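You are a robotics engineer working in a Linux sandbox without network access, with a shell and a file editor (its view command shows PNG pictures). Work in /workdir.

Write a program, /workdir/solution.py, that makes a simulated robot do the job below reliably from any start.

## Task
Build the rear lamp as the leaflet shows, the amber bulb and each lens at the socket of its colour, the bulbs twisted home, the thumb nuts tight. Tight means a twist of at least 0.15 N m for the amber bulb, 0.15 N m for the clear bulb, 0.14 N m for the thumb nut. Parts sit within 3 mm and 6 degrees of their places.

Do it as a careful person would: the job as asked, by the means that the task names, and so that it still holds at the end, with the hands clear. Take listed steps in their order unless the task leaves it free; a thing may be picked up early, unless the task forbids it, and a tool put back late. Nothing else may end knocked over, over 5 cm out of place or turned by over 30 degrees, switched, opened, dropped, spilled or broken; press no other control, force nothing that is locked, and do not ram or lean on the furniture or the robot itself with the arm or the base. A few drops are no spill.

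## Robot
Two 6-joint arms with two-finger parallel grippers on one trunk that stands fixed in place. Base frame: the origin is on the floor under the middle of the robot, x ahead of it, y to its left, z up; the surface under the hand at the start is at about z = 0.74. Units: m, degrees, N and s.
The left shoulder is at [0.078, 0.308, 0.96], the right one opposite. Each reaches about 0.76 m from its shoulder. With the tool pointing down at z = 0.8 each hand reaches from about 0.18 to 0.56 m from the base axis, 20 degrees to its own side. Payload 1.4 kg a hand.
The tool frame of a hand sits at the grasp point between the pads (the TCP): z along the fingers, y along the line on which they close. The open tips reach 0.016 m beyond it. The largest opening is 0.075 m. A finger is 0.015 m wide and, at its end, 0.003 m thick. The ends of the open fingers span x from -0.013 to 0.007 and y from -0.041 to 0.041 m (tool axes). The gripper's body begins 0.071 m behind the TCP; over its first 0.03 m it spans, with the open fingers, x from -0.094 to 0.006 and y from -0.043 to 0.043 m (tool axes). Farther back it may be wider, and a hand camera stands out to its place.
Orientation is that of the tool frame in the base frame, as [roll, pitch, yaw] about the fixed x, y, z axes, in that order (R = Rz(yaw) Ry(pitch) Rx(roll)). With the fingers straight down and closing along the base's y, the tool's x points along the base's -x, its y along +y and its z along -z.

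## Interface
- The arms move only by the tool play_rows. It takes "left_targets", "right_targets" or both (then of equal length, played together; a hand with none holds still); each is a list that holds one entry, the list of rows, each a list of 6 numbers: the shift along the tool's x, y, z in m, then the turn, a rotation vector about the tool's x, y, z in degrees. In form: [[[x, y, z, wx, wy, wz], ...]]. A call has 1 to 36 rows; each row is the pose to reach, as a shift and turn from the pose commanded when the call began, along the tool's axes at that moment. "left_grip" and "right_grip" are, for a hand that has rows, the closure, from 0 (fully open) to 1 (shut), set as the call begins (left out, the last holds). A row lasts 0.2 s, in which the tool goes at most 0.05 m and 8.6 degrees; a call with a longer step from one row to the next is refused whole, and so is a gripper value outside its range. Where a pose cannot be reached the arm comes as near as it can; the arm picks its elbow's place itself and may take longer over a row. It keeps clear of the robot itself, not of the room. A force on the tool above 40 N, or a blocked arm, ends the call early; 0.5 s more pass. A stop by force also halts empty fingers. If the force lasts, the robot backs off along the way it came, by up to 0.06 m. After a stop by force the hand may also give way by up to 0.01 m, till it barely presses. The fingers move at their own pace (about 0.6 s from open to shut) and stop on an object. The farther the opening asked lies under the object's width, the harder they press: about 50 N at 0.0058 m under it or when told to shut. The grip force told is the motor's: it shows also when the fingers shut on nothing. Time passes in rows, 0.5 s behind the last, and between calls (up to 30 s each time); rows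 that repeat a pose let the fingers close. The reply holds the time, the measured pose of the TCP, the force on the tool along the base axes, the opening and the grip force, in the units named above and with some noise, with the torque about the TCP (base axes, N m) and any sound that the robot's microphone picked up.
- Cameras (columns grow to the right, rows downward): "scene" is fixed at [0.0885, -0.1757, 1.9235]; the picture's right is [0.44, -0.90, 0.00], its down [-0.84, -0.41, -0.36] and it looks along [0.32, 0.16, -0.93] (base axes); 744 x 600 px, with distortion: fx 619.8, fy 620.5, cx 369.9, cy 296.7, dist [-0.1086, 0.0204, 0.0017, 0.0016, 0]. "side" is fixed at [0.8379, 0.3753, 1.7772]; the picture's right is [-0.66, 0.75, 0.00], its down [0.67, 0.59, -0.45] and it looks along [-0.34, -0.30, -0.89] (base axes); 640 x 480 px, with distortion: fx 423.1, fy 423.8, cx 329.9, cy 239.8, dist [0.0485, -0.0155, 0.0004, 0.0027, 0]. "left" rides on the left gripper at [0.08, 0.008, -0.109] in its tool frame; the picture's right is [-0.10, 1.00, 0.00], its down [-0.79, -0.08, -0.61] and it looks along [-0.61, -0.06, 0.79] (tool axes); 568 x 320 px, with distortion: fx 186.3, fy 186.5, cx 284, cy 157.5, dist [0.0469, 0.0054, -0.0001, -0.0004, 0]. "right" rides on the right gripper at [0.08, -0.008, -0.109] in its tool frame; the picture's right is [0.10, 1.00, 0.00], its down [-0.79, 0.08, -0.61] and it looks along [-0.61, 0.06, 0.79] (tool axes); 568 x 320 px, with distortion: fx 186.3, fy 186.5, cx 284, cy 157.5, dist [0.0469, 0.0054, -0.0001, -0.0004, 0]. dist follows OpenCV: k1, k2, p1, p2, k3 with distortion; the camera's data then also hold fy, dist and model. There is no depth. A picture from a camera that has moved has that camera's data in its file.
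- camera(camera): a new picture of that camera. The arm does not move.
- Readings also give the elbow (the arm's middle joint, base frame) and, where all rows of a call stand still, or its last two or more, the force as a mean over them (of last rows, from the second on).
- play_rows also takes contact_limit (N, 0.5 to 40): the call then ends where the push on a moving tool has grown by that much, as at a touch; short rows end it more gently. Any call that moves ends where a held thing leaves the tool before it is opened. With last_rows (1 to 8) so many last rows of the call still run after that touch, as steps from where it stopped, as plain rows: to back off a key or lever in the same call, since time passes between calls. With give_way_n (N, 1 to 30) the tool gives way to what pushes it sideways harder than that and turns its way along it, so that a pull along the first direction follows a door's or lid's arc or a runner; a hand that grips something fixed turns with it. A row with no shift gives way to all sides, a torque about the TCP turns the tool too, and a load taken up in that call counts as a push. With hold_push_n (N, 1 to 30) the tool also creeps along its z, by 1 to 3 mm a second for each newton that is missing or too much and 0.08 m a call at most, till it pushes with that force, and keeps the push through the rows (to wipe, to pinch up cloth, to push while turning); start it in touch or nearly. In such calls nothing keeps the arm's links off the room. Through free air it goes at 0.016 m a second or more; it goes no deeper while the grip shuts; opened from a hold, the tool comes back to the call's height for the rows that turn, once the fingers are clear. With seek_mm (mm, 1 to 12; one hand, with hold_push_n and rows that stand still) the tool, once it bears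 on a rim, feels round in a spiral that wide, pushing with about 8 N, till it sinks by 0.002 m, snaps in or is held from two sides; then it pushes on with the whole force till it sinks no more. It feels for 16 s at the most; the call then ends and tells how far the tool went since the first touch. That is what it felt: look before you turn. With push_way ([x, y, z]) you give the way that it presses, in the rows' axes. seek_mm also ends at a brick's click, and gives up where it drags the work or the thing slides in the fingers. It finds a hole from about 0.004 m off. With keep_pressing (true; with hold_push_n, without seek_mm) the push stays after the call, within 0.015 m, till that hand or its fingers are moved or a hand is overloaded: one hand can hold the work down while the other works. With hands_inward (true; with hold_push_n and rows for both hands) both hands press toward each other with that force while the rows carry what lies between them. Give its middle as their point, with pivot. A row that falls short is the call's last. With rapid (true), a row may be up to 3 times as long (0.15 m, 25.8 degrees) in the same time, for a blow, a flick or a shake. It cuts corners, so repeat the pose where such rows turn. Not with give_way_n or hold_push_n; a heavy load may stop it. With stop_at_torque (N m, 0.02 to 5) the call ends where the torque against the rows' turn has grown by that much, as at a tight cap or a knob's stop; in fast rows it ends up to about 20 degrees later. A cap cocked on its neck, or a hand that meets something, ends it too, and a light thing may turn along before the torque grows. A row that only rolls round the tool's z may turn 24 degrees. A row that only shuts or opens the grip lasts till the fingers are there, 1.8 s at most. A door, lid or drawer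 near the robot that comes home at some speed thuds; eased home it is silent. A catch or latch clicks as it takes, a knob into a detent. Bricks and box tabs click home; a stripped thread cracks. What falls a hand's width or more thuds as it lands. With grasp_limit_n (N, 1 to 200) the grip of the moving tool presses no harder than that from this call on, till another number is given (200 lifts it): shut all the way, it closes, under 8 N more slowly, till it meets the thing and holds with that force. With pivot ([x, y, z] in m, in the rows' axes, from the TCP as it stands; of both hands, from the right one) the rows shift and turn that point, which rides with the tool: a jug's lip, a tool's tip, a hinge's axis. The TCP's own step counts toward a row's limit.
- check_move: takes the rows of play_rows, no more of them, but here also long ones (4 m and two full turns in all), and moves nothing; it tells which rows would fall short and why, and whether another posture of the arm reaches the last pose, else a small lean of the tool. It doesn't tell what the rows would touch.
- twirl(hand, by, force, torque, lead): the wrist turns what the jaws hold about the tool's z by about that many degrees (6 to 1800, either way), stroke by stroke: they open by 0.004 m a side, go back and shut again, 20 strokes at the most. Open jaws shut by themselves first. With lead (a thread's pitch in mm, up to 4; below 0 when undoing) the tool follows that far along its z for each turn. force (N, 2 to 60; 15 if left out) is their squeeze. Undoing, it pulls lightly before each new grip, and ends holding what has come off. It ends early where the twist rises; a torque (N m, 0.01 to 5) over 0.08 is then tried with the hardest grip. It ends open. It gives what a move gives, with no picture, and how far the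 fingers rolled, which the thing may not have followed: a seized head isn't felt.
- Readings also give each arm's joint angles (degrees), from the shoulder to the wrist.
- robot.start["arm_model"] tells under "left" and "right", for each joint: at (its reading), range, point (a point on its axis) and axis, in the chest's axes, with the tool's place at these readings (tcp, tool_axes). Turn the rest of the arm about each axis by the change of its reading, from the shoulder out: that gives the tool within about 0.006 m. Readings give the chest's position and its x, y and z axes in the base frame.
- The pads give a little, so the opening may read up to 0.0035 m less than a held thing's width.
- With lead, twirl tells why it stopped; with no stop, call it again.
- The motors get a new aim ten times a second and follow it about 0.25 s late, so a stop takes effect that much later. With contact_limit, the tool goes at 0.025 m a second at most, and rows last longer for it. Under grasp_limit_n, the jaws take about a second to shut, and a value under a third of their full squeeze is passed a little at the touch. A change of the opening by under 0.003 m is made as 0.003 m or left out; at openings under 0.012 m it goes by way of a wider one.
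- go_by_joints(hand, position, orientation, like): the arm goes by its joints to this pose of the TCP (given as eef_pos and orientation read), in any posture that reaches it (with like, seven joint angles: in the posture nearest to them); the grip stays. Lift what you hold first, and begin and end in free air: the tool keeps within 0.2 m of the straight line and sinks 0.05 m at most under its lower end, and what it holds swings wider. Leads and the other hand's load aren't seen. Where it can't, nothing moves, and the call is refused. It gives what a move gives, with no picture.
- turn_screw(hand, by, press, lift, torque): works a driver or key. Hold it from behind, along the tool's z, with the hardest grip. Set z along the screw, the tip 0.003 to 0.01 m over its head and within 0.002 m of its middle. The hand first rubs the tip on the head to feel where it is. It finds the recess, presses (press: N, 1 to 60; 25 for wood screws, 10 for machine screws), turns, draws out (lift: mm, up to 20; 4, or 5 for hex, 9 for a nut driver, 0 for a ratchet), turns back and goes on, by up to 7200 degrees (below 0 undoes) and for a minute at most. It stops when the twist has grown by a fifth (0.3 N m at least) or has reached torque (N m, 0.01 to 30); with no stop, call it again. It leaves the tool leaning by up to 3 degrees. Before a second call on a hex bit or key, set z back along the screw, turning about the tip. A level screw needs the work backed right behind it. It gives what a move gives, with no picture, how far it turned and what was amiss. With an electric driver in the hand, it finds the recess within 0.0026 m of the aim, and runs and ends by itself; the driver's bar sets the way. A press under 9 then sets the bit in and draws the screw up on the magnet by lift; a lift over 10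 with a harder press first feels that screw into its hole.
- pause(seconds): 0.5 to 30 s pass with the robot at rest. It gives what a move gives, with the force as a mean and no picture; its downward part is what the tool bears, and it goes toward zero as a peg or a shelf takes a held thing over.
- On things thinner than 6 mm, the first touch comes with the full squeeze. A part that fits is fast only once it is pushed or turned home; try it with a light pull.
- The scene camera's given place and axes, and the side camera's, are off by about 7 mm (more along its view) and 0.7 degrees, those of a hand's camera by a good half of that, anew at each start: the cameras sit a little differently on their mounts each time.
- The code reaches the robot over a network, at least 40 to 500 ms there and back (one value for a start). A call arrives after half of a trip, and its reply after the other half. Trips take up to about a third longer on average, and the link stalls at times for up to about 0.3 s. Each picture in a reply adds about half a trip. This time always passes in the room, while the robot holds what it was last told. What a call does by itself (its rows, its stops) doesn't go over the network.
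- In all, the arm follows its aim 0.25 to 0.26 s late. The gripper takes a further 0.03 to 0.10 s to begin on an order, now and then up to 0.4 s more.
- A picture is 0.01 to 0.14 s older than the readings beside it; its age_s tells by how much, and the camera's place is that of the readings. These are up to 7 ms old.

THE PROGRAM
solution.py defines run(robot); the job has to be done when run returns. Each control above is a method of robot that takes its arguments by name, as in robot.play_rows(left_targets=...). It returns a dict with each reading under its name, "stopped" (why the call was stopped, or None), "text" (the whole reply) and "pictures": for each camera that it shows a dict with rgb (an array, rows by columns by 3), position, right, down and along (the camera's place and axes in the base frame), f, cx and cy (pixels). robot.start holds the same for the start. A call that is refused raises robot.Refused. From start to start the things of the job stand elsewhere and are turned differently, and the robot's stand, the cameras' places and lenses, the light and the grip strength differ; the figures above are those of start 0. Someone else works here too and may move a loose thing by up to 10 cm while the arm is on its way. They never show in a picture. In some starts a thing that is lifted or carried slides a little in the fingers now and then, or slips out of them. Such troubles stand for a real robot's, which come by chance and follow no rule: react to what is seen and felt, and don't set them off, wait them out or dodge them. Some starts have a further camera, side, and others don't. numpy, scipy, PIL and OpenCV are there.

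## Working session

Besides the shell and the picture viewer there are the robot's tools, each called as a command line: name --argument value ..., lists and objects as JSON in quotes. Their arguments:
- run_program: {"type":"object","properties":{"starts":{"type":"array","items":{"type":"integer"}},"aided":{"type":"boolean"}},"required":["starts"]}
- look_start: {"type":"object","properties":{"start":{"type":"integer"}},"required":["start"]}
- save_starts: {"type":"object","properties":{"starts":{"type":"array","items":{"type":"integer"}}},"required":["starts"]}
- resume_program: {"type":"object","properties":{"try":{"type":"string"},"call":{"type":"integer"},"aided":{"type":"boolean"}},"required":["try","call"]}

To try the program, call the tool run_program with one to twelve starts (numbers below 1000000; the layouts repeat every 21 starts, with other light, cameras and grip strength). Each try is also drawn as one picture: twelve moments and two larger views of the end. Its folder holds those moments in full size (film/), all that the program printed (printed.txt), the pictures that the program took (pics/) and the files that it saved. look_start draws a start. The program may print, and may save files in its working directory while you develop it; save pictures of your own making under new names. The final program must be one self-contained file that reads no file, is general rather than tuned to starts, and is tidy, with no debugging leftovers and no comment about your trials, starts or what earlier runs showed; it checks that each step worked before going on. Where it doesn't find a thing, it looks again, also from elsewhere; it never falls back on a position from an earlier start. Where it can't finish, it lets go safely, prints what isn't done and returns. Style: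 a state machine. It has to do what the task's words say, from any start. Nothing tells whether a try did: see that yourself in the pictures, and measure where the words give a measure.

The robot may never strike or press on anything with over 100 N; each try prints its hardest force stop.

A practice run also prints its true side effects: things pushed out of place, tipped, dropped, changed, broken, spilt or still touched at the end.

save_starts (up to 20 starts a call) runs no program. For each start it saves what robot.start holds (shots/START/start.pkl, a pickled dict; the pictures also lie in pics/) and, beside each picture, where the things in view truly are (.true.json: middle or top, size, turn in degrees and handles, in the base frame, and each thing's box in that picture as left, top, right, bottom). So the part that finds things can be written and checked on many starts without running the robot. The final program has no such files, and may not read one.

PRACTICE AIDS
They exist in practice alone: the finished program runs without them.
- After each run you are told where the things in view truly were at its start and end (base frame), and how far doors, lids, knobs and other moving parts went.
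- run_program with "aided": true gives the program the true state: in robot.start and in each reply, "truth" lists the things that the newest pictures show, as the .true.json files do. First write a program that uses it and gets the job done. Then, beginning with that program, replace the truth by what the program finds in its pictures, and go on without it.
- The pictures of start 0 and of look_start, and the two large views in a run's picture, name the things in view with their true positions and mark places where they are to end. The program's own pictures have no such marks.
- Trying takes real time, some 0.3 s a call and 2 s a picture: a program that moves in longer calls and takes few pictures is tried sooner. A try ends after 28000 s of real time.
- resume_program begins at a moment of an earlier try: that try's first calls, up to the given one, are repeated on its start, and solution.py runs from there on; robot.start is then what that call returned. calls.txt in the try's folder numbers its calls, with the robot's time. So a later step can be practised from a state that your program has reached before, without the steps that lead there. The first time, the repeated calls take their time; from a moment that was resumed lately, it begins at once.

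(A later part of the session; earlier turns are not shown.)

```bash
cd /workdir && cat src/p3_vision.py src/p8_job.py
```

```text
# ---------------------------------------------------------------- seeing

class View:
    """A picture with its camera. T is the best estimate of the camera's pose."""

    def __init__(self, picture):
        self.rgb = np.ascontiguousarray(picture["rgb"])
        self.height, self.width = self.rgb.shape[:2]
        self.focal = np.array([picture["f"], picture.get("fy", picture["f"])])
        self.centre = np.array([picture["cx"], picture["cy"]])
        self.dist = np.array(picture.get("dist", np.zeros(5)), float)
        u, _, v = np.linalg.svd(np.c_[picture["right"], picture["down"], picture["along"]])
        self.told = pose(u @ v, picture["position"])
        self.T = self.told
        self.blind = np.zeros((self.height, self.width), np.uint8)
        self.lab = cv2.cvtColor(self.rgb.astype(np.float32) / 255, cv2.COLOR_RGB2Lab)
        light, a, b = cv2.split(self.lab)
        value = self.rgb.max(2).astype(np.float32)
        # Scaled so that a plain edge steps by one or more.
        self.channels = np.stack([-light / 10, value / 25, -b / 9, (a + 0.6 * b) / 12, light / 8, a / 4, b / 4,
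                                  -b / (light + 16) / 0.05])
        self.slopes = {}

    def pixels(self, P):
        depth = np.maximum(P[..., 2], 1e-3)
        x, y = np.clip(P[..., 0] / depth, -2, 2), np.clip(P[..., 1] / depth, -2, 2)
        k1, k2, p1, p2, k3 = self.dist
        r2 = x * x + y * y
        f = 1 + r2 * (k1 + r2 * (k2 + r2 * k3))
        return np.stack([x * f + 2 * p1 * x * y + p2 * (r2 + 2 * x * x),
                         y * f + p1 * (r2 + 2 * y * y) + 2 * p2 * x * y], -1) * self.focal + self.centre

    def project(self, P):
        return self.pixels(apply(inv(self.T), P))

    def shows(self, P, border=3):
        """Whether points lie in the picture and clear of the gripper."""
        C = apply(inv(self.T), P)
        u = self.pixels(C)
        inside = (C[:, 2] > 0.02) & (u >= border).all(1) & (u < (self.width - border, self.height - border)).all(1)
        i = np.where(inside[:, None], u + 0.5, 0).astype(int)
        return inside & (self.blind[i[:, 1], i[:, 0]] == 0)

    def blank(self, P, margin):
        hull = cv2.convexHull(np.round(self.project(P)).astype(np.int32))
        cv2.fillConvexPoly(self.blind, hull, 1)
        cv2.polylines(self.blind, [hull], True, 1, 2 * margin + 1)

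    def against_bench(self):
        """How much lighter, redder and bluer each pixel is than the bench would be there."""
        r, g, b = cv2.split(np.log(cv2.GaussianBlur(self.rgb.astype(np.float32), (0, 0), 0.6) + 8))
        colour = np.dstack([(r + g + b) / 3, r - g, b - g])
        P = np.mgrid[0.36:0.75:0.01, -0.55:0.55:0.01, BENCH:1].reshape(3, -1).T
        column, row = np.round(np.vstack([self.project(P[self.shows(P)]), self.centre])).astype(int).T
        x, y = np.meshgrid(np.linspace(-1, 1, self.width), np.linspace(-1, 1, self.height))
        terms, samples = np.dstack([x ** 0, x, y, x * x, x * y, y * y]), colour[row, column]
        smooth = np.outer(np.eye(6)[0], np.median(samples, 0))
        for tolerance in (1.5, 1, 0.7):
            A, miss = terms[row, column], samples - terms[row, column] @ smooth
            plain = (np.abs(miss) / (0.12, 0.05, 0.05)).max(1) < tolerance
            smooth += np.linalg.solve(A[plain].T @ A[plain] + np.eye(6) / 10, A[plain].T @ miss[plain])
        return cv2.split((colour - terms @ smooth).astype(np.float32))

    def suits(self, tone, u):
        """How far the pixels u may lie inside an edge of a tone."""
        if tone == BLUE:
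            return ramp(sample(self.channels[2], u), 0.6, 1.2)
        return ramp(sample(self.against_bench[2], u), 0.0, 0.035) if tone == GREY else 1

    def slope(self, blur):
        """Gradients of the channels, scaled so that a step of one gives one at any blur."""
        if blur not in self.slopes:
            soft = np.stack([cv2.GaussianBlur(t, (0, 0), blur) for t in self.channels])
            self.slopes[blur] = np.stack(np.gradient(soft, axis=(2, 1)), -1) * np.float32(2.5 * np.hypot(blur, 1))
        return self.slopes[blur]


def sample(image, u):
    return map_coordinates(image, [u[..., 1], u[..., 0]], order=1, mode="nearest")


def edge_step(tone, steps):
    return norm(steps, axis=0) if tone == ANY else np.max(steps, axis=0)


class Contour:
    """The visible edges of a set of pieces at the pose T: where they fall in the picture, and how they move.
    The pieces after the first are details, and count less."""

    def __init__(self, view, pieces, T, others=()):
        eye = view.T[:3, 3]
        placed = [(shape, T @ offset) for shape, offset in pieces]
        found = []
        for i, (shape, A) in enumerate(placed):
            E, R = shape.edges(apply(inv(A), eye)), A[:3, :3].T
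            found.append(np.c_[apply(A, E[:, :3]), E[:, 3:6] @ R, E[:, 6:9] @ R, E[:, 9], np.full(len(E), 0.4 if i else 1)])
        E = np.vstack(found)
        E = E[view.shows(E[:, :3])]
        E = E[~hidden(E[:, :3], eye, [piece for piece in placed if not piece[0].clear] + list(others))]
        self.points, self.tone = E[:, :3], E[:, 9].astype(int)
        self.at = view.project(self.points)
        step = view.project(self.points + E[:, 3:6]) - self.at
        normal = unit(np.c_[step[:, 1], -step[:, 0]])
        outward = view.project(self.points + E[:, 6:9] * 1e-4) - self.at
        self.normal = normal * np.sign((normal * outward).sum(1))[:, None]
        self.weight = np.minimum(norm(step, axis=1) / 2, 3) * E[:, 10]
        self.tolerance = np.maximum(0.8, 0.45 * MM * view.focal[0] / norm(self.points - eye, axis=1))
        slide = np.stack([view.project(self.points + e * 1e-5) - self.at for e in np.eye(3)], -1) / 1e-5
        self.flow = np.concatenate([slide, np.cross((self.points - T[:3, 3])[:, None], slide)], -1)

    def match(self, view, reach):
        """For each point, the distance along its normal to the best edge, and whether there is one."""
        s = np.arange(-reach - 1, reach + 1.01, 0.5)
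        along = np.c_[-self.normal[:, 1], self.normal[:, 0]]
        X = (self.at[:, None, None] + s[:, None, None] * self.normal[:, None, None]
             + np.array([-0.8, 0, 0.8])[:, None] * along[:, None, None])
        steps = np.zeros((len(X), len(s) - 4))
        for tone in np.unique(self.tone):
            rows = self.tone == tone
            v = np.array([sample(view.channels[c], X[rows]) for c in CHANNELS[tone]]).mean(-1)
            steps[rows] = edge_step(tone, v[..., :-4] - v[..., 4:]) * view.suits(tone, X[rows, :-4, 1])
        s = s[2:-2]
        peaks = np.zeros(steps.shape, bool)
        peaks[:, 1:-1] = (steps[:, 1:-1] >= steps[:, :-2]) & (steps[:, 1:-1] > steps[:, 2:])
        merit = np.where(peaks, np.sqrt(np.maximum(steps, 0)) * np.exp(-0.5 * (s / reach) ** 2), 0)
        k, i = np.clip(merit.argmax(1), 1, len(s) - 2), np.arange(len(X))
        before, best, after = steps[i, k - 1], steps[i, k], steps[i, k + 1]
        fine = np.clip(0.5 * (before - after) / np.minimum(before - 2 * best + after, -1e-6), -0.5, 0.5)
        return s[k] + 0.5 * fine, (merit.max(1) > 0) & (best > 0.3)


def hidden(P, eye, placed):
    """Which points are hidden from the eye by the placed shapes."""
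    sight = unit(eye - P)
    out = np.zeros(len(P), bool)
    for shape, A in placed:
        to_centre = apply(A, shape.centre) - P
        nearest = (to_centre * sight).sum(1)
        i = np.nonzero(~out & (norm(np.cross(to_centre, sight), axis=1) < shape.radius) & (nearest > -shape.radius))[0]
        if len(i):
            first = np.maximum(nearest[i] - shape.radius, 2 * MM)
            t = first[:, None] + np.arange(0, 2 * shape.radius, 2.5 * MM)
            inside = shape.distance(apply(inv(A), P[i, None] + t[..., None] * sight[i, None])) < -0.3 * MM
            out[i] = (inside & (t < norm(eye - P[i], axis=1)[:, None])).any(1)
    return out


def coarse_search(view, contour, cov):
    """Tries a grid of poses over the ways in which the contour is most unsure; gives the best and the grid's step."""
    pick = np.linspace(0, len(contour.at) - 1, min(len(contour.at), 110)).astype(int)
    at, normal, weight, tone = (a[pick] for a in (contour.at, contour.normal, contour.weight, contour.tone))
    root = np.linalg.cholesky(cov + 1e-14 * np.eye(6))
    flow = contour.flow[pick] @ root
    across = np.einsum("nk,nkj->nj", normal, flow) * np.sqrt(weight / weight.sum())[:, None]
    _, sizes, ways = np.linalg.svd(across, full_matrices=False)
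    step = 1.0
    while np.prod(2 * np.floor(3 * sizes / step) + 1) > 12000:
        step *= 1.2
    axes = [np.arange(-n, n + 1) * step / max(size, 1e-9) for size, n in zip(sizes, np.floor(3 * sizes / step))]
    grid = np.stack(np.meshgrid(*axes), -1).reshape(-1, 6)
    grid = grid[norm(grid, axis=1) < 3.6] @ ways
    u = np.round(at + np.einsum("nkj,gj->gnk", flow, grid)).astype(int)
    x, y = np.clip(u[..., 0], 0, view.width - 1), np.clip(u[..., 1], 0, view.height - 1)
    slopes = view.slope(float(np.ceil(step * 1.4) / 2))
    fall = np.zeros(x.shape)
    for kind in np.unique(tone):
        rows = tone == kind
        steps = [-(slopes[c, y[:, rows], x[:, rows]] * normal[rows]).sum(-1) for c in CHANNELS[kind]]
        fall[:, rows] = np.clip(edge_step(kind, steps), -0.3, 4) * view.suits(kind, u[:, rows] - normal[rows] * (1 + step))
    merit = np.where(view.blind[y, x] | (x != u[..., 0]) | (y != u[..., 1]), 0.2, fall / (1 + np.abs(fall)))
    score = merit @ weight / weight.sum() - 0.004 * (grid ** 2).sum(1)
    return root @ grid[score.argmax()], step


CHANCE_FIT, LEAST_EVIDENCE = 0.35, 14


class Sighting:
    """A pose fitted to a picture. fit is the share of the visible contour that lies on edges, and surprise is
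    the square of how far the pose lies from the expected one, in standard deviations."""

    def __init__(self, T, information=None, fit=0.0, length=0.0, surprise=0.0):
        self.T, self.information, self.fit, self.length, self.surprise = T, information, fit, length, surprise

    def good(self, fit, length=10):
        return self.fit >= fit and self.length >= length

    def evidence(self, least_fit, handicap=0.0):
        """How much more of its contour lies on edges than would by chance."""
        return (self.fit - CHANCE_FIT - handicap) * self.length - self.surprise / 2 if self.good(least_fit) else -np.inf


def locate(view, pieces, T0, cov, others=()):
    """Fits the pieces, expected at T0 with the covariance cov, to the edges of the picture."""
    T, step, window = T0, 1.0, cov
    for _ in range(2):
        contour = Contour(view, pieces, T, others)
        if len(contour.at) < 8:
            return Sighting(T0)
        d, step = coarse_search(view, contour, window)
        T = moved(T, d)
        if step < 1.5:
            break
        across = np.einsum("nk,nkj->nj", contour.normal, contour.flow)
        window = np.linalg.inv(np.linalg.inv(cov) + across.T @ across / len(across) / (1.5 * step) ** 2)
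    # The seventh unknown is how many pixels the whole outline looks fatter than it is.
    prior = np.zeros((7, 7))
    prior[:6, :6], prior[6, 6] = np.linalg.inv(cov), 1 / 0.25 ** 2
    fat = 0.0
    for reach in (max(3.0, 2 * round(step)), 2.5, 2.0, 2.0):
        contour = Contour(view, pieces, T, others)
        if len(contour.at) < 8:
            return Sighting(T0)
        miss, found = contour.match(view, reach)
        J = np.c_[np.einsum("nk,nkj->nj", contour.normal, contour.flow), np.ones(len(miss))]
        length = contour.weight.sum()
        trust = contour.weight * found * min(1, 40 / length) / 0.35 ** 2
        x, start = np.r_[np.zeros(6), fat], np.r_[gap(T0, T), 0]
        for _ in range(6):
            w = trust / (1 + ((miss - J @ x) / (reach / 4)) ** 2)
            data = J.T @ (J * w[:, None])
            x = np.linalg.solve(data + prior, J.T @ (w * miss) - prior @ start)
        T, fat = moved(T, x[:6]), x[6]
    information = data[:6, :6] - np.outer(data[:6, 6], data[:6, 6]) / (data[6, 6] + prior[6, 6])
    fit = contour.weight[found & (np.abs(miss - J @ x) < contour.tolerance)].sum() / length
    return Sighting(T, information, fit, length, gap(T0, T) @ prior[:6, :6] @ gap(T0, T))


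# ---------------------------------------------------------------- what is known

class Belief:
    """One Kalman filter over the errors of both arms, of the cameras and of the places of all things."""

    def __init__(self):
        self.cov = np.zeros((0, 0))
        self.slots = {}

    def reset(self, owner, cov):
        if owner not in self.slots:
            self.slots[owner] = slice(len(self.cov), len(self.cov) + len(cov))
            self.cov = np.pad(self.cov, (0, len(cov)))
        s = self.slots[owner]
        self.cov[s], self.cov[:, s] = 0, 0
        self.cov[s, s] = cov

    def loosen(self, owner, cov):
        self.cov[self.slots[owner], self.slots[owner]] += cov

    def fade(self, owner, keep, variance):
        s = self.slots[owner]
        self.cov[s] *= keep[:, None]
        self.cov[:, s] *= keep
        self.loosen(owner, np.diag((1 - keep ** 2) * variance))

    def rows(self, blocks):
        H = np.zeros((len(blocks[0][1]), len(self.cov)))
        for owner, block in blocks:
            H[:, self.slots[owner]] += block
        return H

    def expected(self, blocks):
        """Covariance of an apparent pose that hangs on the given (owner, Jacobian) blocks."""
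        H = self.rows(blocks)
        return H @ self.cov @ H.T + spread(0.15, 0.15, 0.1, 0.1)

    def learn(self, blocks, residual, information):
        """Moves all owners until residual() is gone, and takes in what the picture told."""
        weigh = np.linalg.inv(self.expected(blocks))
        link = self.cov @ self.rows(blocks).T
        for _ in range(2):
            change = link @ weigh @ residual()
            for owner, s in self.slots.items():
                owner.nudge(change[s])
        self.cov -= link @ (weigh - weigh @ np.linalg.inv(weigh + information) @ weigh) @ link.T
        self.cov = (self.cov + self.cov.T) / 2


class Thing:
    """A rigid set of (shape, offset) pieces. It rides on its parent (an arm or a thing), if it has one."""

    def __init__(self, belief, name, shape, extras=()):
        self.belief, self.name, self.shape, self.extras = belief, name, shape, list(extras)
        self.put(np.eye(4), np.zeros((6, 6)))

    def put(self, T, cov, parent=None):
        self.parent, self.local = parent, T if parent is None else inv(parent.T) @ T
        self.belief.reset(self, self.axes().T @ cov @ self.axes())

    def loosen(self, cov):
        self.belief.loosen(self, self.axes().T @ cov @ self.axes())

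    def nudge(self, d):
        self.local = moved(self.local, d)

    def axes(self):
        return np.eye(6) if self.parent is None else np.kron(np.eye(2), self.parent.T[:3, :3])

    @property
    def T(self):
        return self.local if self.parent is None else self.parent.T @ self.local

    def blocks(self):
        """How its pose hangs on the unknowns of the belief."""
        if self.parent is None:
            return [(self, self.axes())]
        carry = lever(self.T[:3, 3] - self.parent.T[:3, 3])
        return [(self, self.axes())] + [(owner, carry @ block) for owner, block in self.parent.blocks()]

    def pieces(self):
        return [(self.shape, np.eye(4))] + self.extras

    def features(self):
        """The pieces by which it is found in a picture."""
        return self.pieces()

    def placed(self):
        T = self.T
        return [(shape, T @ offset) for shape, offset in self.pieces()]

    def cloud(self):
        return np.vstack([apply(A, shape.cloud) for shape, A in self.placed()])

    def distance_to(self, T):
        """How far its points would move at most, were it at T."""
        return norm(apply(T, self.shape.cloud) - apply(self.T, self.shape.cloud), axis=1).max()

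    def middle(self):
        return apply(self.T, self.shape.centre)


# ---------------------------------------------------------------- the job as a state machine

State = enum.Enum("State", "START CALIBRATE SURVEY INSPECT CHOOSE HAUL FETCH FIT CHECK TURN RECOVER FINISH GIVE_UP END")


class Job:
    """Each state is the method of its name, and returns the next state."""
    MOST_SETBACKS, MOST_PULLS = 24, 9

    def __init__(self, robot):
        self.world = w = World(robot)
        self.hands = Hands(w)
        self.steps = [w.reflectors, w.bulbs, [w.seal], w.lenses, [w.bezel], w.nuts]
        self.parts = [part for step in self.steps for part in step]
        self.item, self.calibrated, self.housing_placed = None, False, False
        self.setbacks, self.pulls, self.fits_left = 0, 0, 0

    def run(self):
        state = State.START
        while state is not State.END:
            state = self.step(state)

    def step(self, state):
        try:
            return getattr(self, state.name.lower())()
        except (Trouble, self.world.arms[0].robot.Refused) as trouble:
            print(f"{state.name.lower()}: {trouble}")
            self.setbacks += 1
            return State.RECOVER if self.setbacks <= self.MOST_SETBACKS else State.GIVE_UP

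    def start(self):
        for arm in self.world.arms:
            self.hands.park(arm)
            if not any(self.world.learn_mount(arm) for _ in range(2)):
                print(f"the {arm.hand} camera's mount is taken as given")
        return State.CALIBRATE

    def calibrate(self):
        """Both hands look at the long parts from several sides, which tells how their joints are off."""
        w, hands = self.world, self.hands
        hands.park()
        long = [w.housing, w.seal, w.bezel]
        for camera in w.cameras:
            if any(item.status == Status.LOST for item in long):
                w.survey(camera)
        for arm in w.arms:
            seen = sorted((t for t in long if t.status > Status.LOST), key=lambda t: norm(t.middle() - ARM_BASE[arm.hand]))
            hits = 0
            for item in sorted(seen[:2], key=lambda t: t is w.bezel):
                for distance, turn in ((0.16, 0), (0.12, rad(40) * SIDE[arm.hand] * (-1) ** hits)):
                    hands.view(item.middle(), distance, turn, [arm])
                    hits += w.observe(arm, w.picture(arm), item)
            if hits < 2:
                for item in long:
                    item.status = Status.LOST
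                raise Trouble(f"the {arm.hand} camera did not find the long parts")
        w.rests = {plate: Rest(w.belief, plate) for plate in (w.seal, w.bezel) if plate.status > Status.LOST}
        self.calibrated = True
        hands.park()
        w.survey(w.cameras[0])
        return State.SURVEY

    def survey(self):
        """Looks for what is lost: with the fixed cameras, then with the hands from all over the bench."""
        w, hands = self.world, self.hands

        def missing():
            return any(item.status == Status.LOST for item in [w.housing] + self.parts)

        for camera in w.cameras:
            if missing():
                hands.park()
                w.survey(camera)
        front, right, left = w.edges
        for y, x in itertools.product(np.linspace(left - 0.15, right + 0.15, 4), (front + 0.1, front + 0.3)):
            if missing():
                hands.view(np.array([x, y, BENCH]), 0.2)
                w.look(hands.arm)
                w.survey(hands.arm)
        if missing():
            w.false_hits.clear()
        return State.CHOOSE

    def inspect(self):
        """Takes a close look at a thing whose place is known only roughly, and at others like it nearby."""
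        w, hands, item = self.world, self.hands, self.item
        for turn in np.roll(rad([0, 50, -50]), self.setbacks):
            hands.view(item.middle(), 0.06 + item.shape.radius / 2, turn)
            view = w.look(hands.arm)
            for other in [item] + [t for t in w.small_parts if t is not item]:
                if other is item or (other.status == Status.SPOTTED and view.shows(other.cloud()).all()
                                     and norm(other.middle() - view.T[:3, 3]) < 0.24):
                    w.identify(hands.arm, view, other)
            if item.status >= Status.KNOWN and (item is not w.housing or item.sockets):
                return State.CHOOSE
        if item in w.small_parts:
            w.false_hits.append((item.name, item.cloud()))
        item.status = Status.LOST
        return State.SURVEY

    def choose(self):
        """Picks the first thing that is still to do, in the leaflet's order."""
        w = self.world
        if not self.calibrated:
            return State.CALIBRATE
        unsure = [item for item in [w.housing] + self.parts if item.status == Status.SPOTTED]
        if unsure:
            hand = (self.hands.arm or w.arms[0]).T[:3, 3]
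            self.item = min(unsure, key=lambda item: (item is not w.housing, norm(item.middle() - hand)))
            return State.INSPECT
        step = next((step for step in self.steps if any(part.status < Status.DONE for part in step)), None)
        if step is None:
            return State.FINISH
        self.item = max((part for part in step if part.status < Status.DONE), key=lambda part: part.status)
        if Status.LOST in (w.housing.status, self.item.status):
            self.setbacks += 3
            return State.SURVEY if self.setbacks <= self.MOST_SETBACKS else State.GIVE_UP
        if self.item.status == Status.SEATED and not self.item.most_turn:
            return State.CHECK
        if not self.housing_placed:
            return State.HAUL
        return State.TURN if self.item.status == Status.SEATED else State.FETCH

    def haul(self):
        """Makes one step of bringing the housing within easy reach: clears a part away, or pulls at a stud."""
        way, blockers = Haul(self.world).plan()
        if not way or self.pulls >= self.MOST_PULLS:
            self.housing_placed = True
            return State.CHOOSE
        swept = [at_places(HOUSING.cloud * 1.15, passed).reshape(-1, 3) for _, _, passed in way]
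        if not blockers:
            self.pulls += 1
            self.hands.pull(*way[0][:2])
        elif not any(self.move_away(part, swept) for part in blockers):
            raise Trouble("the way of the housing cannot be cleared")
        return State.CHOOSE

    def move_away(self, part, keep_out=(), goal=None, onward=HOPELESS, lenient=False):
        way = Planner(self.world, part, lenient=lenient).relay(part, goal, keep_out, onward)
        if way and self.hands.pick_up(part, way):
            part.moves += 1
            self.hands.set_down(way.goal)
        return way is not None

    def fetch(self):
        """Picks up the handiest part of this step, or first puts it where it is handier."""
        w = self.world
        step = next(step for step in self.steps if self.item in step)
        tasks = [(part, x, part.at_release(w.housing, x))
                 for part in step if part.status == Status.KNOWN for x in w.seats(part)]
        for lenient in (False, True):
            best, limit = None, HOPELESS
            for part, x, goal in tasks:
                way = Planner(w, part, lenient=lenient).transfer(part, goal, limit)
                if way:
                    best, limit = (part, x, way), way.cost
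            if best:
                self.item, self.item.seat_x, way = best
                onward = way.cost - 4 - 3 * self.item.moves
                if onward > 3 and self.move_away(self.item, (), way.goal, onward, lenient):
                    return State.CHOOSE
                self.fits_left = 2 * self.hands.pick_up(self.item, way)
                return State.FIT if self.fits_left else State.CHOOSE
            if (any(self.move_away(part, (), goal, lenient=lenient) for part, _, goal in tasks)
                    or not lenient and any(self.clear_for(*task) for task in tasks)):
                return State.CHOOSE
        self.housing_placed, self.item.status, self.setbacks = False, Status.SPOTTED, self.setbacks + 3
        raise Trouble(f"there is no way to bring the {self.item.name} to its seat")

    def clear_for(self, part, _, goal):
        """Moves a small part away that keeps the hand from this one, or from its seat."""
        w = self.world
        others = [t for t in w.small_parts if t is not part and t.status == Status.KNOWN]
        planner = Planner(w, part, *others)
        way = planner.transfer(part, goal) or planner.relay(part, goal)
        if way is None:
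            return False
        hand = apply(part.T @ way.spin @ way.grip.tool, gripper_cloud(round(part.opening / MM)))
        keep_out = [hand[hand[:, 2] < BENCH + 0.07], part.cloud(), apply(way.goal, part.shape.cloud * 2)]
        floor = Floor(keep_out)
        near = sorted(others, key=lambda t: floor.room(t.cloud()).min())
        return any(self.move_away(t, keep_out) for t in near if floor.room(t.cloud()).min() < 0.02)

    def fit(self):
        self.fits_left -= 1
        self.hands.fit((0, -1, 1) if self.fits_left else (0, -2, 2))
        self.fits_left = 0
        return State.CHOOSE

    def check(self):
        """Looks whether a part that was let go sits in its seat; a plate, or a part that hangs, is rubbed in."""
        w, hands, part = self.world, self.hands, self.item
        for turn in rad([0, 40, -40]):
            hands.view(part.middle(), 0.06 + part.shape.radius / 3, turn, hands.arm and [hands.arm])
            w.housing.loosen(spread(0.5, 0.02, 0.02, 0.2))
            view = w.look(hands.arm, w.housing)
            w.identify(hands.arm, view, w.housing)
            seated = w.sight(hands.arm, view, part)
            astray = w.sight(hands.arm, view, part, Stance(part.T, spread(3, 8, 6, 2), 0))
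            sits = seated.good(max(0.55, astray.fit - 0.2 if part.pressed else astray.fit - 0.15))
            sits = sits and part.distance_to(seated.T) < SEAT_TOLERANCE
            hangs = astray.good(max(0.65, seated.fit)) and SEAT_TOLERANCE < part.distance_to(astray.T) < 0.035
            if sits and (part.pressed or not isinstance(part, Plate)):
                w.take_in(hands.arm, view, part, seated)
                w.tick_off(part)
                return State.CHOOSE
            if part.may_be_rubbed() and (sits or hangs):
                part.nudges += 1
                part.pressed = hands.rub_in(part, astray.T if hangs else part.T)
                w.housing.loosen(spread(2, 0.02, 0.02, 1))
                return State.CHECK
        w.doubt(part)
        raise Trouble(f"the {part.name} is not seated")

    def turn(self):
        w, part = self.world, self.item
        stroke = Planner(w, part).stroke(part, pose(p=part.over_seat(w.housing, 0)[:3, 3]))
        if stroke is None:
            self.housing_placed = False
            raise Trouble(f"no hand can turn the {part.name}")
        self.hands.turn_home(part, *stroke)
        return State.CHOOSE

    def recover(self):
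        """Frees the hand and lifts it. What it held is put down, or is looked for where it fell."""
        w, hands, arm = self.world, self.hands, self.hands.arm
        if arm:
            w.mishaps.append((arm, arm.T))
            if w.housing.status == Status.KNOWN and norm(arm.T[:3, 3] - w.housing.middle()) < 0.18:
                w.housing.status = Status.SPOTTED
            if not (arm.held and hands.still_holds()):
                self.fits_left = 0
                arm.open(min(arm.width + 14 * MM, OPENING))
            if arm.T[2, 3] < BENCH + 0.13:
                hands.rise()
            if arm.held:
                hands.see_held(w.look(arm))
                if self.fits_left > 0:
                    return State.FIT
                hands.put_aside()
        w.housing.loosen(spread(2, 0.02, 0.02, 1))
        return State.CHOOSE

    def finish(self):
        self.hands.park()
        print("The lamp is built.")
        return State.END

    def give_up(self):
        arm = self.hands.arm
        for action in (self.recover, lambda: arm and arm.open(OPENING), self.hands.park):
            try:
                action()
            except (Trouble, self.world.arms[0].robot.Refused) as trouble:
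                print(f"give up: {trouble}")
        print("Not done:", ", ".join(part.name for part in self.parts if part.status < Status.DONE))
        return State.END


def run(robot):
    Job(robot).run()
```

```bash
cd /workdir && cat src/p6a_plan.py src/p4_arm.py
```

```text
# ---------------------------------------------------------------- planning the hands' work

RAISE = rad([0, -10, 0, 10, 0, 0])
FOLDED = rad([0, 5, 95, 80, 0, 0])
UNSTRETCHED = rad([0, 0, 12, 0, 0, 0])
HOPELESS = 18
# The corner of the robot's own deck, and balls about the hand (place in the tool frame, radius) that must clear it.
DECK = np.array([0.154, 0.45, 0.852])
HAND_BALLS = np.array([(-44, 0, -166, 65), (-44, 0, -120, 70), (-44, 50, -85, 60), (-44, -50, -85, 60),
                       (85, 0, -118, 48), (0, 40, 0, 46), (0, -40, 0, 46)]) * MM

# How a part gets from one pose to another: the spin leaves it alike, and the grip is laid on that.
Transfer = collections.namedtuple("Transfer", "cost arm grip spin opening goal")


def posture_cost(arm, T, spare=rad(4)):
    """Grows as the posture for a tool pose, true or as read, nears the end of a joint or the deck; infinite beyond."""
    q, true = arm.reading_for(T), inverse(arm.hand, T)
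    room = np.minimum(np.minimum(q, true) - JOINT_LOW - UNSTRETCHED, JOINT_HIGH - np.maximum(q, true))
    cost = (np.maximum(1 - room / rad(20), 0) ** 2).sum(-1) * 2.5 + 0.05 * q[..., 5] ** 2
    balls = np.swapaxes(T[..., :3, :3] @ HAND_BALLS[:, :3].T + T[..., :3, 3:], -1, -2)
    balls[..., 1] = np.abs(balls[..., 1])
    deck = (norm(np.maximum(balls - DECK, 0), axis=-1) - HAND_BALLS[:, 3]).min(-1)
    return np.where((room.min(-1) > spare) & (deck > -0.01), cost + 4 * ramp(deck, 0.025, -0.01), np.inf)


def sight_slope(arm, T):
    """The upward part of the way from a hand's camera to its fingertips; a flat view tells little of distances."""
    return T[..., 2, :3] @ -unit(arm.mount[:3, 3])


def outward(arm, T):
    return unit((T[..., :3, 3] - ARM_BASE[arm.hand]) * (1, 1, 0))


def clumsiness(arm, T):
    """A cost on tool poses that are bad for fine work: with a flat view, or with no reach to spare."""
    farther = T.copy()
    farther[..., :3, 3] += 0.015 * outward(arm, T)
    return 7 * ramp(sight_slope(arm, T), -0.42, -0.12) + 5 * np.isinf(posture_cost(arm, farther, 0))


class Floor:
    """A map of how far each point of the bench lies from the given sets of points."""
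    STEP, CORNER, SIZE = 4 * MM, np.array([0.0, -0.9]), (275, 450)

    def __init__(self, clouds):
        empty = np.ones(self.SIZE, np.uint8)
        for P in clouds:
            cv2.fillConvexPoly(empty, cv2.convexHull(self.cells(P)[:, ::-1].astype(np.int32)), 0)
        self.distance = cv2.distanceTransform(empty, cv2.DIST_L2, 5) * self.STEP

    def cells(self, P):
        return np.clip(np.round((P[..., :2] - self.CORNER) / self.STEP).astype(int), 0, np.array(self.SIZE) - 1)

    def room(self, P):
        i = self.cells(P)
        return self.distance[i[..., 0], i[..., 1]]


class Holds:
    """The least cost of each arm and grip on a part at one pose. Crowding is added only where it comes to matter."""

    def __init__(self, planner, part, T, at_seat=False):
        self.planner, self.T, self.spin = planner, T, {}
        self.opening = part.release if at_seat or planner.lenient else part.opening
        self.poses = T @ part.spins @ np.array([grip.tool for grip in part.grips])[:, None]
        self.strain = np.array([planner.strain(arm, self.poses) + planner.shyness(arm, self.poses)
                                + (clumsiness(arm, self.poses) if at_seat else 0) for arm in planner.world.arms])
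        self.cost = self.strain.min(-1)

    def work_out(self, hold):
        if hold not in self.spin:
            self.cost[hold], self.spin[hold] = self.planner.roomiest(self.poses[hold[1]], self.strain[hold], self.opening)


class Planner:
    """Finds grips and ways that the arms can reach, and that keep clear of all things but the ignored ones.
    Plans keep a margin, which a lenient planner uses up when a part sits in the fingers otherwise than planned."""

    def __init__(self, world, *ignore, lenient=False):
        self.world, self.things, self.lenient = world, world.things(*ignore), lenient
        self.slack, self.spare = (3 * MM, 0.0) if lenient else (0.0, rad(4))
        self.solids = [(shape, inv(A), apply(A, shape.centre), apply(A, shape.cloud)[:, 2].max())
                       for thing in self.things for shape, A in thing.placed()]

    def clearance(self, P, enough=0.02):
        least = min(enough, P[:, 2].min() - BENCH)
        middle = P.mean(0)
        extent = norm(P - middle, axis=1).max()
        for shape, to_shape, centre, top in self.solids:
            if norm(centre - middle) < extent + shape.radius + least:
                near = P[P[:, 2] < top + least]
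                if len(near):
                    least = min(least, shape.distance(apply(to_shape, near)).min())
        return least

    def crowding(self, T, opening):
        """Grows as the gripper at T nears things; infinite if it would touch."""
        cloud = gripper_cloud(round(opening / MM))
        ends = cloud[:, 2] > -0.02
        tips = self.clearance(apply(T, cloud[ends]))
        rest = self.clearance(apply(T, cloud[~ends])) if tips + self.slack > 0.5 * MM else 0
        return np.exp(-tips / (3 * MM)) * 3 + np.exp(-rest / (6 * MM)) * 6 if rest + self.slack > 5 * MM else np.inf

    def strain(self, arm, poses):
        """The cost of coming straight down to each of the tool's poses; a flat view of the fingertips adds to it."""
        cost = np.maximum(*(posture_cost(arm, shift(z=z) @ poses, self.spare) for z in (0, 0.05)))
        cost = cost + 4 * ramp(sight_slope(arm, poses), -0.15, 0.2)
        return np.where(poses[..., 2, 2] < -0.3, cost, np.inf)

    def shyness(self, arm, poses):
        """A cost on poses like those in which this arm has met with trouble."""
        return sum(3 * np.exp(-(norm(poses[..., :3, 3] - T[:3, 3], axis=-1) / 0.08) ** 2
                              - (norm(poses[..., :3, :3] - T[:3, :3], axis=(-2, -1)) / 0.5) ** 2)
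                   for unlucky, T in self.world.mishaps if unlucky is arm)

    def roomiest(self, poses, strain, opening):
        """The least sum of strain and crowding among the tool's poses, and its index."""
        best = (np.inf, 0)
        for i in np.argsort(strain):
            if strain[i] >= min(best[0], HOPELESS):
                break
            best = min(best, (strain[i] + self.crowding(poses[i], opening), i))
        return best

    def cheapest(self, arm, poses, opening):
        return self.roomiest(poses, self.strain(arm, poses) + self.shyness(arm, poses), opening)

    def join(self, part, start, goal, limit):
        """The cheapest way to carry a part between two sets of holds in one grip, or None."""
        while True:
            costs = start.cost + goal.cost + [grip.cost for grip in part.grips]
            hold = np.unravel_index(costs.argmin(), costs.shape)
            if costs[hold] >= limit:
                return None
            if hold in start.spin and hold in goal.spin:
                arm, grip, spin = self.world.arms[hold[0]], part.grips[hold[1]], part.spins[start.spin[hold]]
                return Transfer(costs[hold], arm, grip, spin, start.opening, goal.T)
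            (goal if hold in start.spin else start).work_out(hold)

    def transfer(self, part, goal, limit=HOPELESS):
        return self.join(part, Holds(self, part, part.T), Holds(self, part, goal, at_seat=True), limit)

    def free_spots(self, part, keep_out=()):
        """Places where a part may be put down, each with its cost, handy and roomy ones first."""
        front, right, left = self.world.edges
        P = np.stack(np.meshgrid(np.arange(front + 0.05, 0.66, 0.01), np.arange(right + 0.06, left - 0.06, 0.01)), -1)
        P = P.reshape(-1, 2)
        room = Floor([t.cloud() for t in self.things] + list(keep_out)).room(P) - part.shape.radius
        reach = np.min([norm(P - base[:2], axis=1) for base in ARM_BASE.values()], 0)
        cost = np.where(room > 8 * MM, 5 * np.exp(-room / (15 * MM)), np.inf) + 2 * ramp(P[:, 0] - front, 0.09, 0.04)
        rank, found = cost + 20 * np.maximum(reach - 0.44, 0), []
        while rank.min() < np.inf and len(found) < 30:
            i = rank.argmin()
            found.append((cost[i], P[i]))
            rank[norm(P - P[i], axis=1) < 0.055] = np.inf
        return found

    def relay(self, part, goal=None, keep_out=(), onward=HOPELESS):
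        """The cheapest way to put a part down at a free spot from which it can go on to the goal for less than the
        cost onward, or None."""
        start, end = Holds(self, part, part.T), goal is not None and Holds(self, part, goal, at_seat=True)
        if not self.join(part, start, start, 2 * HOPELESS) or end and not self.join(part, end, end, 2 * onward):
            return None
        best, limit = None, 2 * HOPELESS
        for cost, (x, y) in self.free_spots(part, keep_out):
            for T in part.set_downs(x, y):
                between, left = Holds(self, part, T), limit - cost - 3 * norm(part.middle()[:2] - (x, y))
                second = self.join(part, between, end or between, min(left, onward))
                first = second and self.join(part, start, between, min(left - second.cost, HOPELESS))
                if first:
                    best, limit = first, limit - left + first.cost + second.cost
        return best

    def viewpoint(self, point, distance, turn=0.0, arms=None):
        """An arm and a tool pose from which its camera has a good view of a point."""
        options = []
        for arm in arms or self.world.arms:
            towards = heading(point - ARM_BASE[arm.hand])
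            for lean, more, share in itertools.product((0, 15, 30, 45), (0, 0.04, 0.1, 0.2), (1, 0.5)):
                T = pose(pointing_down(towards + turn * share, rad(lean), towards), point) @ shift(z=-distance - more)
                options.append((posture_cost(arm, T) + (lean / 35) ** 2 + 40 * more + (1 - share)
                                + 3 * norm(point - ARM_BASE[arm.hand]), arm, T))
        for cost, arm, T in sorted(options, key=lambda option: option[0]):
            if cost < np.inf and self.clearance(apply(T, gripper_cloud(75)), 0.03) >= min(0.03, distance / 4):
                return arm, T
        raise Trouble("there is no good view")

    def stroke(self, part, axis):
        """An arm, a pitch and the yaws between which it can best turn a part about an upright axis."""
        best = (0, None)
        for pitch, arm in itertools.product((0, 8, 15, 25), self.world.arms):
            yaws = heading(axis[:3, 3] - ARM_BASE[arm.hand]) + rad(np.arange(110, -111, -10))
            poses = np.array([axis @ part.turn_grip(pitch, yaw) for yaw in yaws])
            strain = self.strain(arm, poses)
            able = [s < 1.5 and self.crowding(T, part.turn_opening) < 3 for s, T in zip(strain, poses)]
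            for works, run in itertools.groupby(range(len(yaws)), able.__getitem__):
                run = list(run)
                merit = (len(run) - 2) / (1 + pitch / 15) / (1 + strain[run].mean()) if works else 0
                if merit > best[0]:
                    best = merit, (arm, pitch, yaws[run[0]], yaws[run[-1]])
        return best[1]

    def route(self, arm, goal):
        """Postures that lead to the readings goal over all things."""
        cloud = gripper_cloud(round(arm.width / MM))
        if arm.held:
            cloud = np.vstack([cloud, apply(inv(arm.T), arm.held.cloud())])

        def room(q):
            return self.clearance(apply(arm.tool_at(q), cloud), 0.025)

        wanted, tried = min(room(arm.q), room(goal)) - 3 * MM, []
        for k in (0, 0.5, 1, 1.5, 2.2, 3):
            stops = [np.clip(q + k * RAISE, JOINT_LOW, JOINT_HIGH) for q in (arm.q, goal)] * (k > 0)
            stops = [arm.q] + stops + [goal]
            rooms = [room(a + t * (b - a)) - (wanted if norm(b - a) < 0.5 else max(wanted, 0.02 * np.sin(np.pi * t)))
                     for a, b in itertools.pairwise(stops) for t in np.linspace(0, 1, int(norm(b - a) / 0.07) + 2)]
            tried.append((min(rooms), stops[1:]))
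            if min(rooms) >= 0:
                break
        return max(tried, key=lambda way: way[0])[1]


# ---------------------------------------------------------------- an arm

# The errors of an arm: zeros and gains of its joints, their sag, its foot, its camera's mount, and a rest that drifts.
ZERO, GAIN, SAG, FOOT, MOUNT, DRIFT = (slice(*ends) for ends in itertools.pairwise((0, 6, 12, 15, 21, 27, 33)))
DRIFT_VARIANCE = np.diag(spread(0.6, 0.6, 0.1, 0.1))
MID_POSTURE = rad([0, 35, 95, 50, 0, 0])
BACKLASH = rad([0.12, 0.08, 0.04, 0.03, 0.06, 0.08])
PARTING_SPEED = rad(6)
ROWS, ROW_TIME = 36, 0.2


class Trouble(Exception):
    """Something is not as expected; the robot has to step back and look again."""


def overhang(q):
    """How far the hand stands out from the shoulder, the elbow and the wrist."""
    links = np.sin(np.cumsum(q[..., 1:4], -1) - (0, ELBOW_BEND, 0)) * (UPPER_ARM, FOREARM, 0.2)
    return np.cumsum(links[..., ::-1], -1)[..., ::-1]


def eased(length, step):
    """Fractions of a way that start and end gently and advance by step at most."""
    n = 1
    while True:
        pace = np.minimum(np.minimum(np.arange(1, n + 1), np.arange(n, 0, -1)) / 3, 1)
        if pace.sum() * step >= length:
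            return np.cumsum(pace) / pace.sum()
        n += 1


class Arm:
    """Joint readings q, the true tool pose T that they stand for, and moves that allow for the joints' friction."""

    def __init__(self, robot, hand, belief):
        self.robot, self.hand, self.belief = robot, hand, belief
        self.errors, self.play_taken = np.zeros(DRIFT.stop), np.zeros(6)
        self.q, self.held, self.held_width = None, None, 0.0
        self.read(robot.start)
        self.aim, self.aim_known = self.q.copy(), False
        self.mount = inv(forward(hand, self.q)[0]) @ View(robot.start["pictures"][hand]).told
        self.drag_scale = np.ones((2, 6))
        self.seen_at = self.q.copy()
        belief.reset(self, self.prior())

    def prior(self):
        sigma = np.r_[rad([1, 1, 1, 4, 4, 4]), [0.006] * 6, rad([0.8] * 3), [7 * MM] * 3, rad([0.3, 0.3, 0.01]),
                      [3 * MM] * 3, rad([0.4] * 3), np.sqrt(DRIFT_VARIANCE)]
        # The wrong zeros turn the hand, but leave its tip near its place.
        mix, T = np.eye(len(sigma)), forward(self.hand, MID_POSTURE)[0]
        for j, dq in enumerate(np.eye(6) * 1e-5):
            mix[FOOT, j][:3] = -gap(T, forward(self.hand, MID_POSTURE + dq)[0])[:3] / 1e-5
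        return mix @ np.diag(sigma ** 2) @ mix.T

    # The model of the arm

    def slip(self, q, errors):
        """True joint angles less their readings."""
        d = errors[ZERO] + errors[GAIN] * (q - MID_POSTURE)
        d[..., 1:4] += errors[SAG] * (overhang(q) - overhang(MID_POSTURE))
        return d

    def foot(self, errors):
        home = pose(p=ARM_BASE[self.hand])
        return moved(home, errors[FOOT]) @ inv(home)

    def tool(self, errors):
        q = self.q - self.play_taken + self.slip(self.q, errors)
        return moved(self.foot(errors) @ forward(self.hand, q)[0], errors[DRIFT])

    def tool_at(self, q):
        true = forward(self.hand, q + self.slip(q, self.errors))[0]
        return moved(self.foot(self.errors) @ true, self.errors[DRIFT])

    def camera(self, errors):
        return self.tool(errors) @ moved(self.mount, errors[MOUNT])

    def reading_for(self, T):
        q = inverse(self.hand, inv(self.foot(self.errors)) @ moved(T, -self.errors[DRIFT]))
        return q - self.slip(q - self.slip(q, self.errors), self.errors)

    def jacobian(self, model):
        T = model(self.errors)
        return np.array([gap(T, model(self.errors + d)) for d in np.eye(len(self.errors)) * 1e-6]).T / 1e-6

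    def blocks(self):
        return [(self, self.jacobian(self.tool))]

    def nudge(self, d):
        self.errors = self.errors + d
        self.T = self.tool(self.errors)

    # Readings

    def read(self, reply):
        hand = self.hand
        turn = Rotation.from_euler("xyz", reply[f"{hand}_orientation"], degrees=True).as_matrix()
        j, flip = reply[f"{hand}_joint angles"], -SIDE[hand]
        told = rad([flip * j[0], j[1], j[3], j[4], flip * (j[5] - 90), flip * j[6]])
        self.set_joints(self.refined(told, pose(turn, reply[f"{hand}_eef_pos"]), rad(0.4)))
        self.width, self.squeeze = reply[f"{hand}_grip_width"], reply[f"{hand}_gripper_force"]
        self.force, self.moment = np.array(reply[f"{hand}_contact_force"]), np.array(reply[f"{hand}_moment"])

    def refined(self, q, T, most):
        """The joint angles for a pose as read, unless they are far from the rougher angles q."""
        fine = inverse(self.hand, T)
        return fine if np.abs(fine - q).max() < most else q

    def set_joints(self, q):
        if self.q is not None:
            self.play_taken = np.clip(self.play_taken + q - self.q, -BACKLASH, BACKLASH)
        self.q = q
        self.T = self.tool(self.errors)

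    def picture(self):
        for _ in range(3):
            view = View(self.robot.camera(camera=self.hand)["pictures"][self.hand])
            told = view.told @ inv(self.mount)
            if norm(gap(forward(self.hand, self.q)[0], told)[:3]) < 2.5 * MM:
                self.set_joints(self.refined(self.q, told, rad(1)))
                break
            self.read(self.robot.pause(seconds=1))
        keep = np.ones(len(self.errors))
        keep[DRIFT] = np.exp(-norm((self.q - self.seen_at) * (1, 1, 1, 0.5, 0.5, 0.3)) / rad(40))
        self.belief.fade(self, keep, np.r_[np.zeros(DRIFT.start), DRIFT_VARIANCE])
        self.nudge(self.errors * (keep - 1))
        self.seen_at = self.q.copy()
        view.T = self.camera(self.errors)
        return view

    def bulk(self):
        """Sets of points that each span one piece of the arm."""
        joints, around = forward(self.hand, self.q)[1], box((-55, 55), (-55, 55), (-55, 55))
        return ([np.vstack([a + around, b + around]) for a, b in itertools.pairwise(joints)]
                + [apply(self.T, box((-125, 15), (-85, 85), (-190, 40))),
                   apply(self.T, box((0, 110), (-30, 30), (-140, -90)))])

    # Moves

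    def drag(self, q, way):
        """How far the aim must lead joints that turn the given way."""
        load = np.abs(overhang(q))
        size = rad([0.3, 0.3 + 2.6 * load[0], 0.4 + 1.3 * load[1], 0.7, 0.65, 0.6])
        return way * size * np.where(way > 0, *self.drag_scale)

    def play(self, aims, grip=None, **options):
        """Plays rows of joint aims."""
        self.resync()
        aims = np.clip(aims, JOINT_LOW - rad(2), JOINT_HIGH + rad(2))
        poses = [forward(self.hand, self.aim)[0]]
        for q in aims:
            d = gap(poses[-1], forward(self.hand, q)[0])
            n = int(max(norm(d[:3]) / 0.048, norm(d[3:]) / rad(8.3))) + 1
            poses += [moved(poses[-1], d * k / n) for k in range(1, n + 1)]
        if grip is not None:
            options[f"{self.hand}_grip"] = float(np.clip(1 - grip / OPENING, 0, 1))
        for first in range(0, len(poses) - 1, ROWS):
            steps = [inv(poses[first]) @ T for T in poses[first + 1:first + 1 + ROWS]]
            rows = [[*map(float, D[:3, 3]), *map(float, deg(rotvec(D[:3, :3])))] for D in steps]
            reply = self.robot.play_rows(**{f"{self.hand}_targets": [rows]}, **options)
            self.read(reply)
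            if reply["stopped"] or "out of reach" in reply["text"]:
                self.aim_known = False
            if reply["stopped"]:
                raise Trouble(f"the {self.hand} arm stopped: {reply['stopped']}")
            if self.held and self.width < self.held_width / 2:
                raise Trouble(f"the {self.held.name} slipped out")
        self.aim = aims[-1]

    def resync(self):
        """Makes the aim known again, after a call that changed it by itself."""
        if not self.aim_known:
            T = forward(self.hand, self.q)[0]
            angles = Rotation.from_matrix(T[:3, :3]).as_euler("xyz", degrees=True)
            self.aim, self.aim_known = self.q.copy(), True
            self.read(self.robot.go_by_joints(hand=self.hand, position=T[:3, 3].tolist(), orientation=angles.tolist()))

    def paced(self, path):
        """Adds rows where the true joints part quickly from their readings, which they do only at a slow pace."""
        if np.isnan(path).any():
            raise Trouble(f"the {self.hand} arm cannot reach that far")
        path = np.vstack([self.q, path])
        apart = np.nan_to_num(inverse(self.hand, np.array([self.tool_at(q) for q in path])) - path)
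        counts = np.abs(np.diff(apart, axis=0)).max(1) // (PARTING_SPEED * ROW_TIME) + 1
        return [a + (b - a) * (k + 1) / n for a, b, n in zip(path, path[1:], counts) for k in range(int(n))]

    def follow(self, path, free=True):
        """Takes the joints through the given readings, leading each by its friction, which free moves measure."""
        self.resync()
        aims, at, way = [], self.q.copy(), np.zeros(6)
        for q in self.paced(path):
            turning = np.abs(q - at) > rad(0.08) + BACKLASH
            way = np.where(turning, np.sign(q - at), way)
            at = np.where(turning, q, at)
            aims.append(np.where(way == 0, self.aim, q + self.drag(q, way)))
        self.play(aims)
        if free and self.aim_known:
            size = (self.aim - self.q) / self.drag(self.q, np.where(way == 0, 1, way))
            for j in np.nonzero(way)[0]:
                self.drag_scale[int(way[j] < 0), j] *= 1 + 0.3 * np.clip(size[j] - 1, -0.5, 0.5)

    def travel(self, stops, speed):
        """Goes through joint space by way of the readings stops."""
        path = []
        for start, goal in itertools.pairwise([self.q, *stops]):
            samples = [forward(self.hand, start + t * (goal - start))[0] for t in np.linspace(0, 1, 13)]
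            steps = np.array([gap(A, B) for A, B in itertools.pairwise(samples)])
            length = 12 * np.maximum(norm(steps[:, :3], axis=1), 0.3 * norm(steps[:, 3:], axis=1)).max()
            path += [start + t * (goal - start) for t in eased(length, speed * ROW_TIME)]
        self.follow(path)

    def glide(self, T, speed=0.06, free=True):
        """Takes the tool along a straight line to the true pose T."""
        d = gap(self.T, T)
        length = max(norm(d[:3]), 0.2 * norm(d[3:]))
        self.follow([self.reading_for(moved(self.T, t * d)) for t in eased(length, speed * ROW_TIME)], free)

    def settle(self, T, across, up=np.inf):
        """Comes down to T again and again in the same way, each time allowing for what it missed by before."""
        allowance = np.zeros(3)
        for gain in (0, 0.5, 0.4, 0.3, 0.3):
            miss = gap(T, self.T)[:3]
            if norm(miss[:2]) < across and abs(miss[2]) < up:
                break
            allowance -= gain * np.clip(miss, -5 * MM, 5 * MM)
            goal, above = (self.reading_for(shift(*allowance + UP * z) @ T) for z in (0, 8 * MM))
            if np.isnan([goal, above]).any():
                break
            way = np.where(goal > above, 1, -1)
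            run_up = np.maximum(np.abs(goal - above), rad([0.5, 0, 0.5, 0.8, 0.8, 0.8])) * way
            lead = self.drag(goal, way)
            self.play([goal - run_up - lead] * 3 + [goal + lead - t * run_up for t in (1, 0.7, 0.4, 0.15, 0)])

    def sink(self, height):
        """Goes on straight down to a height, with the leads that the joints have."""
        way = [shift(z=t * (height - self.T[2, 3])) @ self.T for t in eased(abs(height - self.T[2, 3]), 5 * MM)]
        path = self.reading_for(np.array(way)) - self.reading_for(self.T) + self.q
        self.play(np.array(self.paced(path)) + self.aim - self.q)

    def open(self, width):
        self.held = None
        for _ in range(3):
            self.play([self.q], grip=width)
            if abs(self.width - width) < 4 * MM:
                break

    def shut(self, force):
        for _ in range(4):
            before = self.width
            self.play([self.q], grip=0, grasp_limit_n=force)
            if self.squeeze > 0.3 * force and abs(self.width - before) < 0.7 * MM:
                break


class FixedCamera:
    """A camera in the room, whose true place is a little off its given one."""

    def __init__(self, robot, name, belief):
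        self.robot, self.name, self.errors = robot, name, np.zeros(6)
        self.told = View(robot.start["pictures"][name]).told
        belief.reset(self, spread(7, 10, 0.7, 0.7))

    def camera(self, errors):
        return moved(self.told, errors)

    def jacobian(self, model):
        return np.eye(6)

    def nudge(self, d):
        self.errors = self.errors + d

    def picture(self):
        view = View(self.robot.camera(camera=self.name)["pictures"][self.name])
        view.T = self.camera(self.errors)
        return view
```

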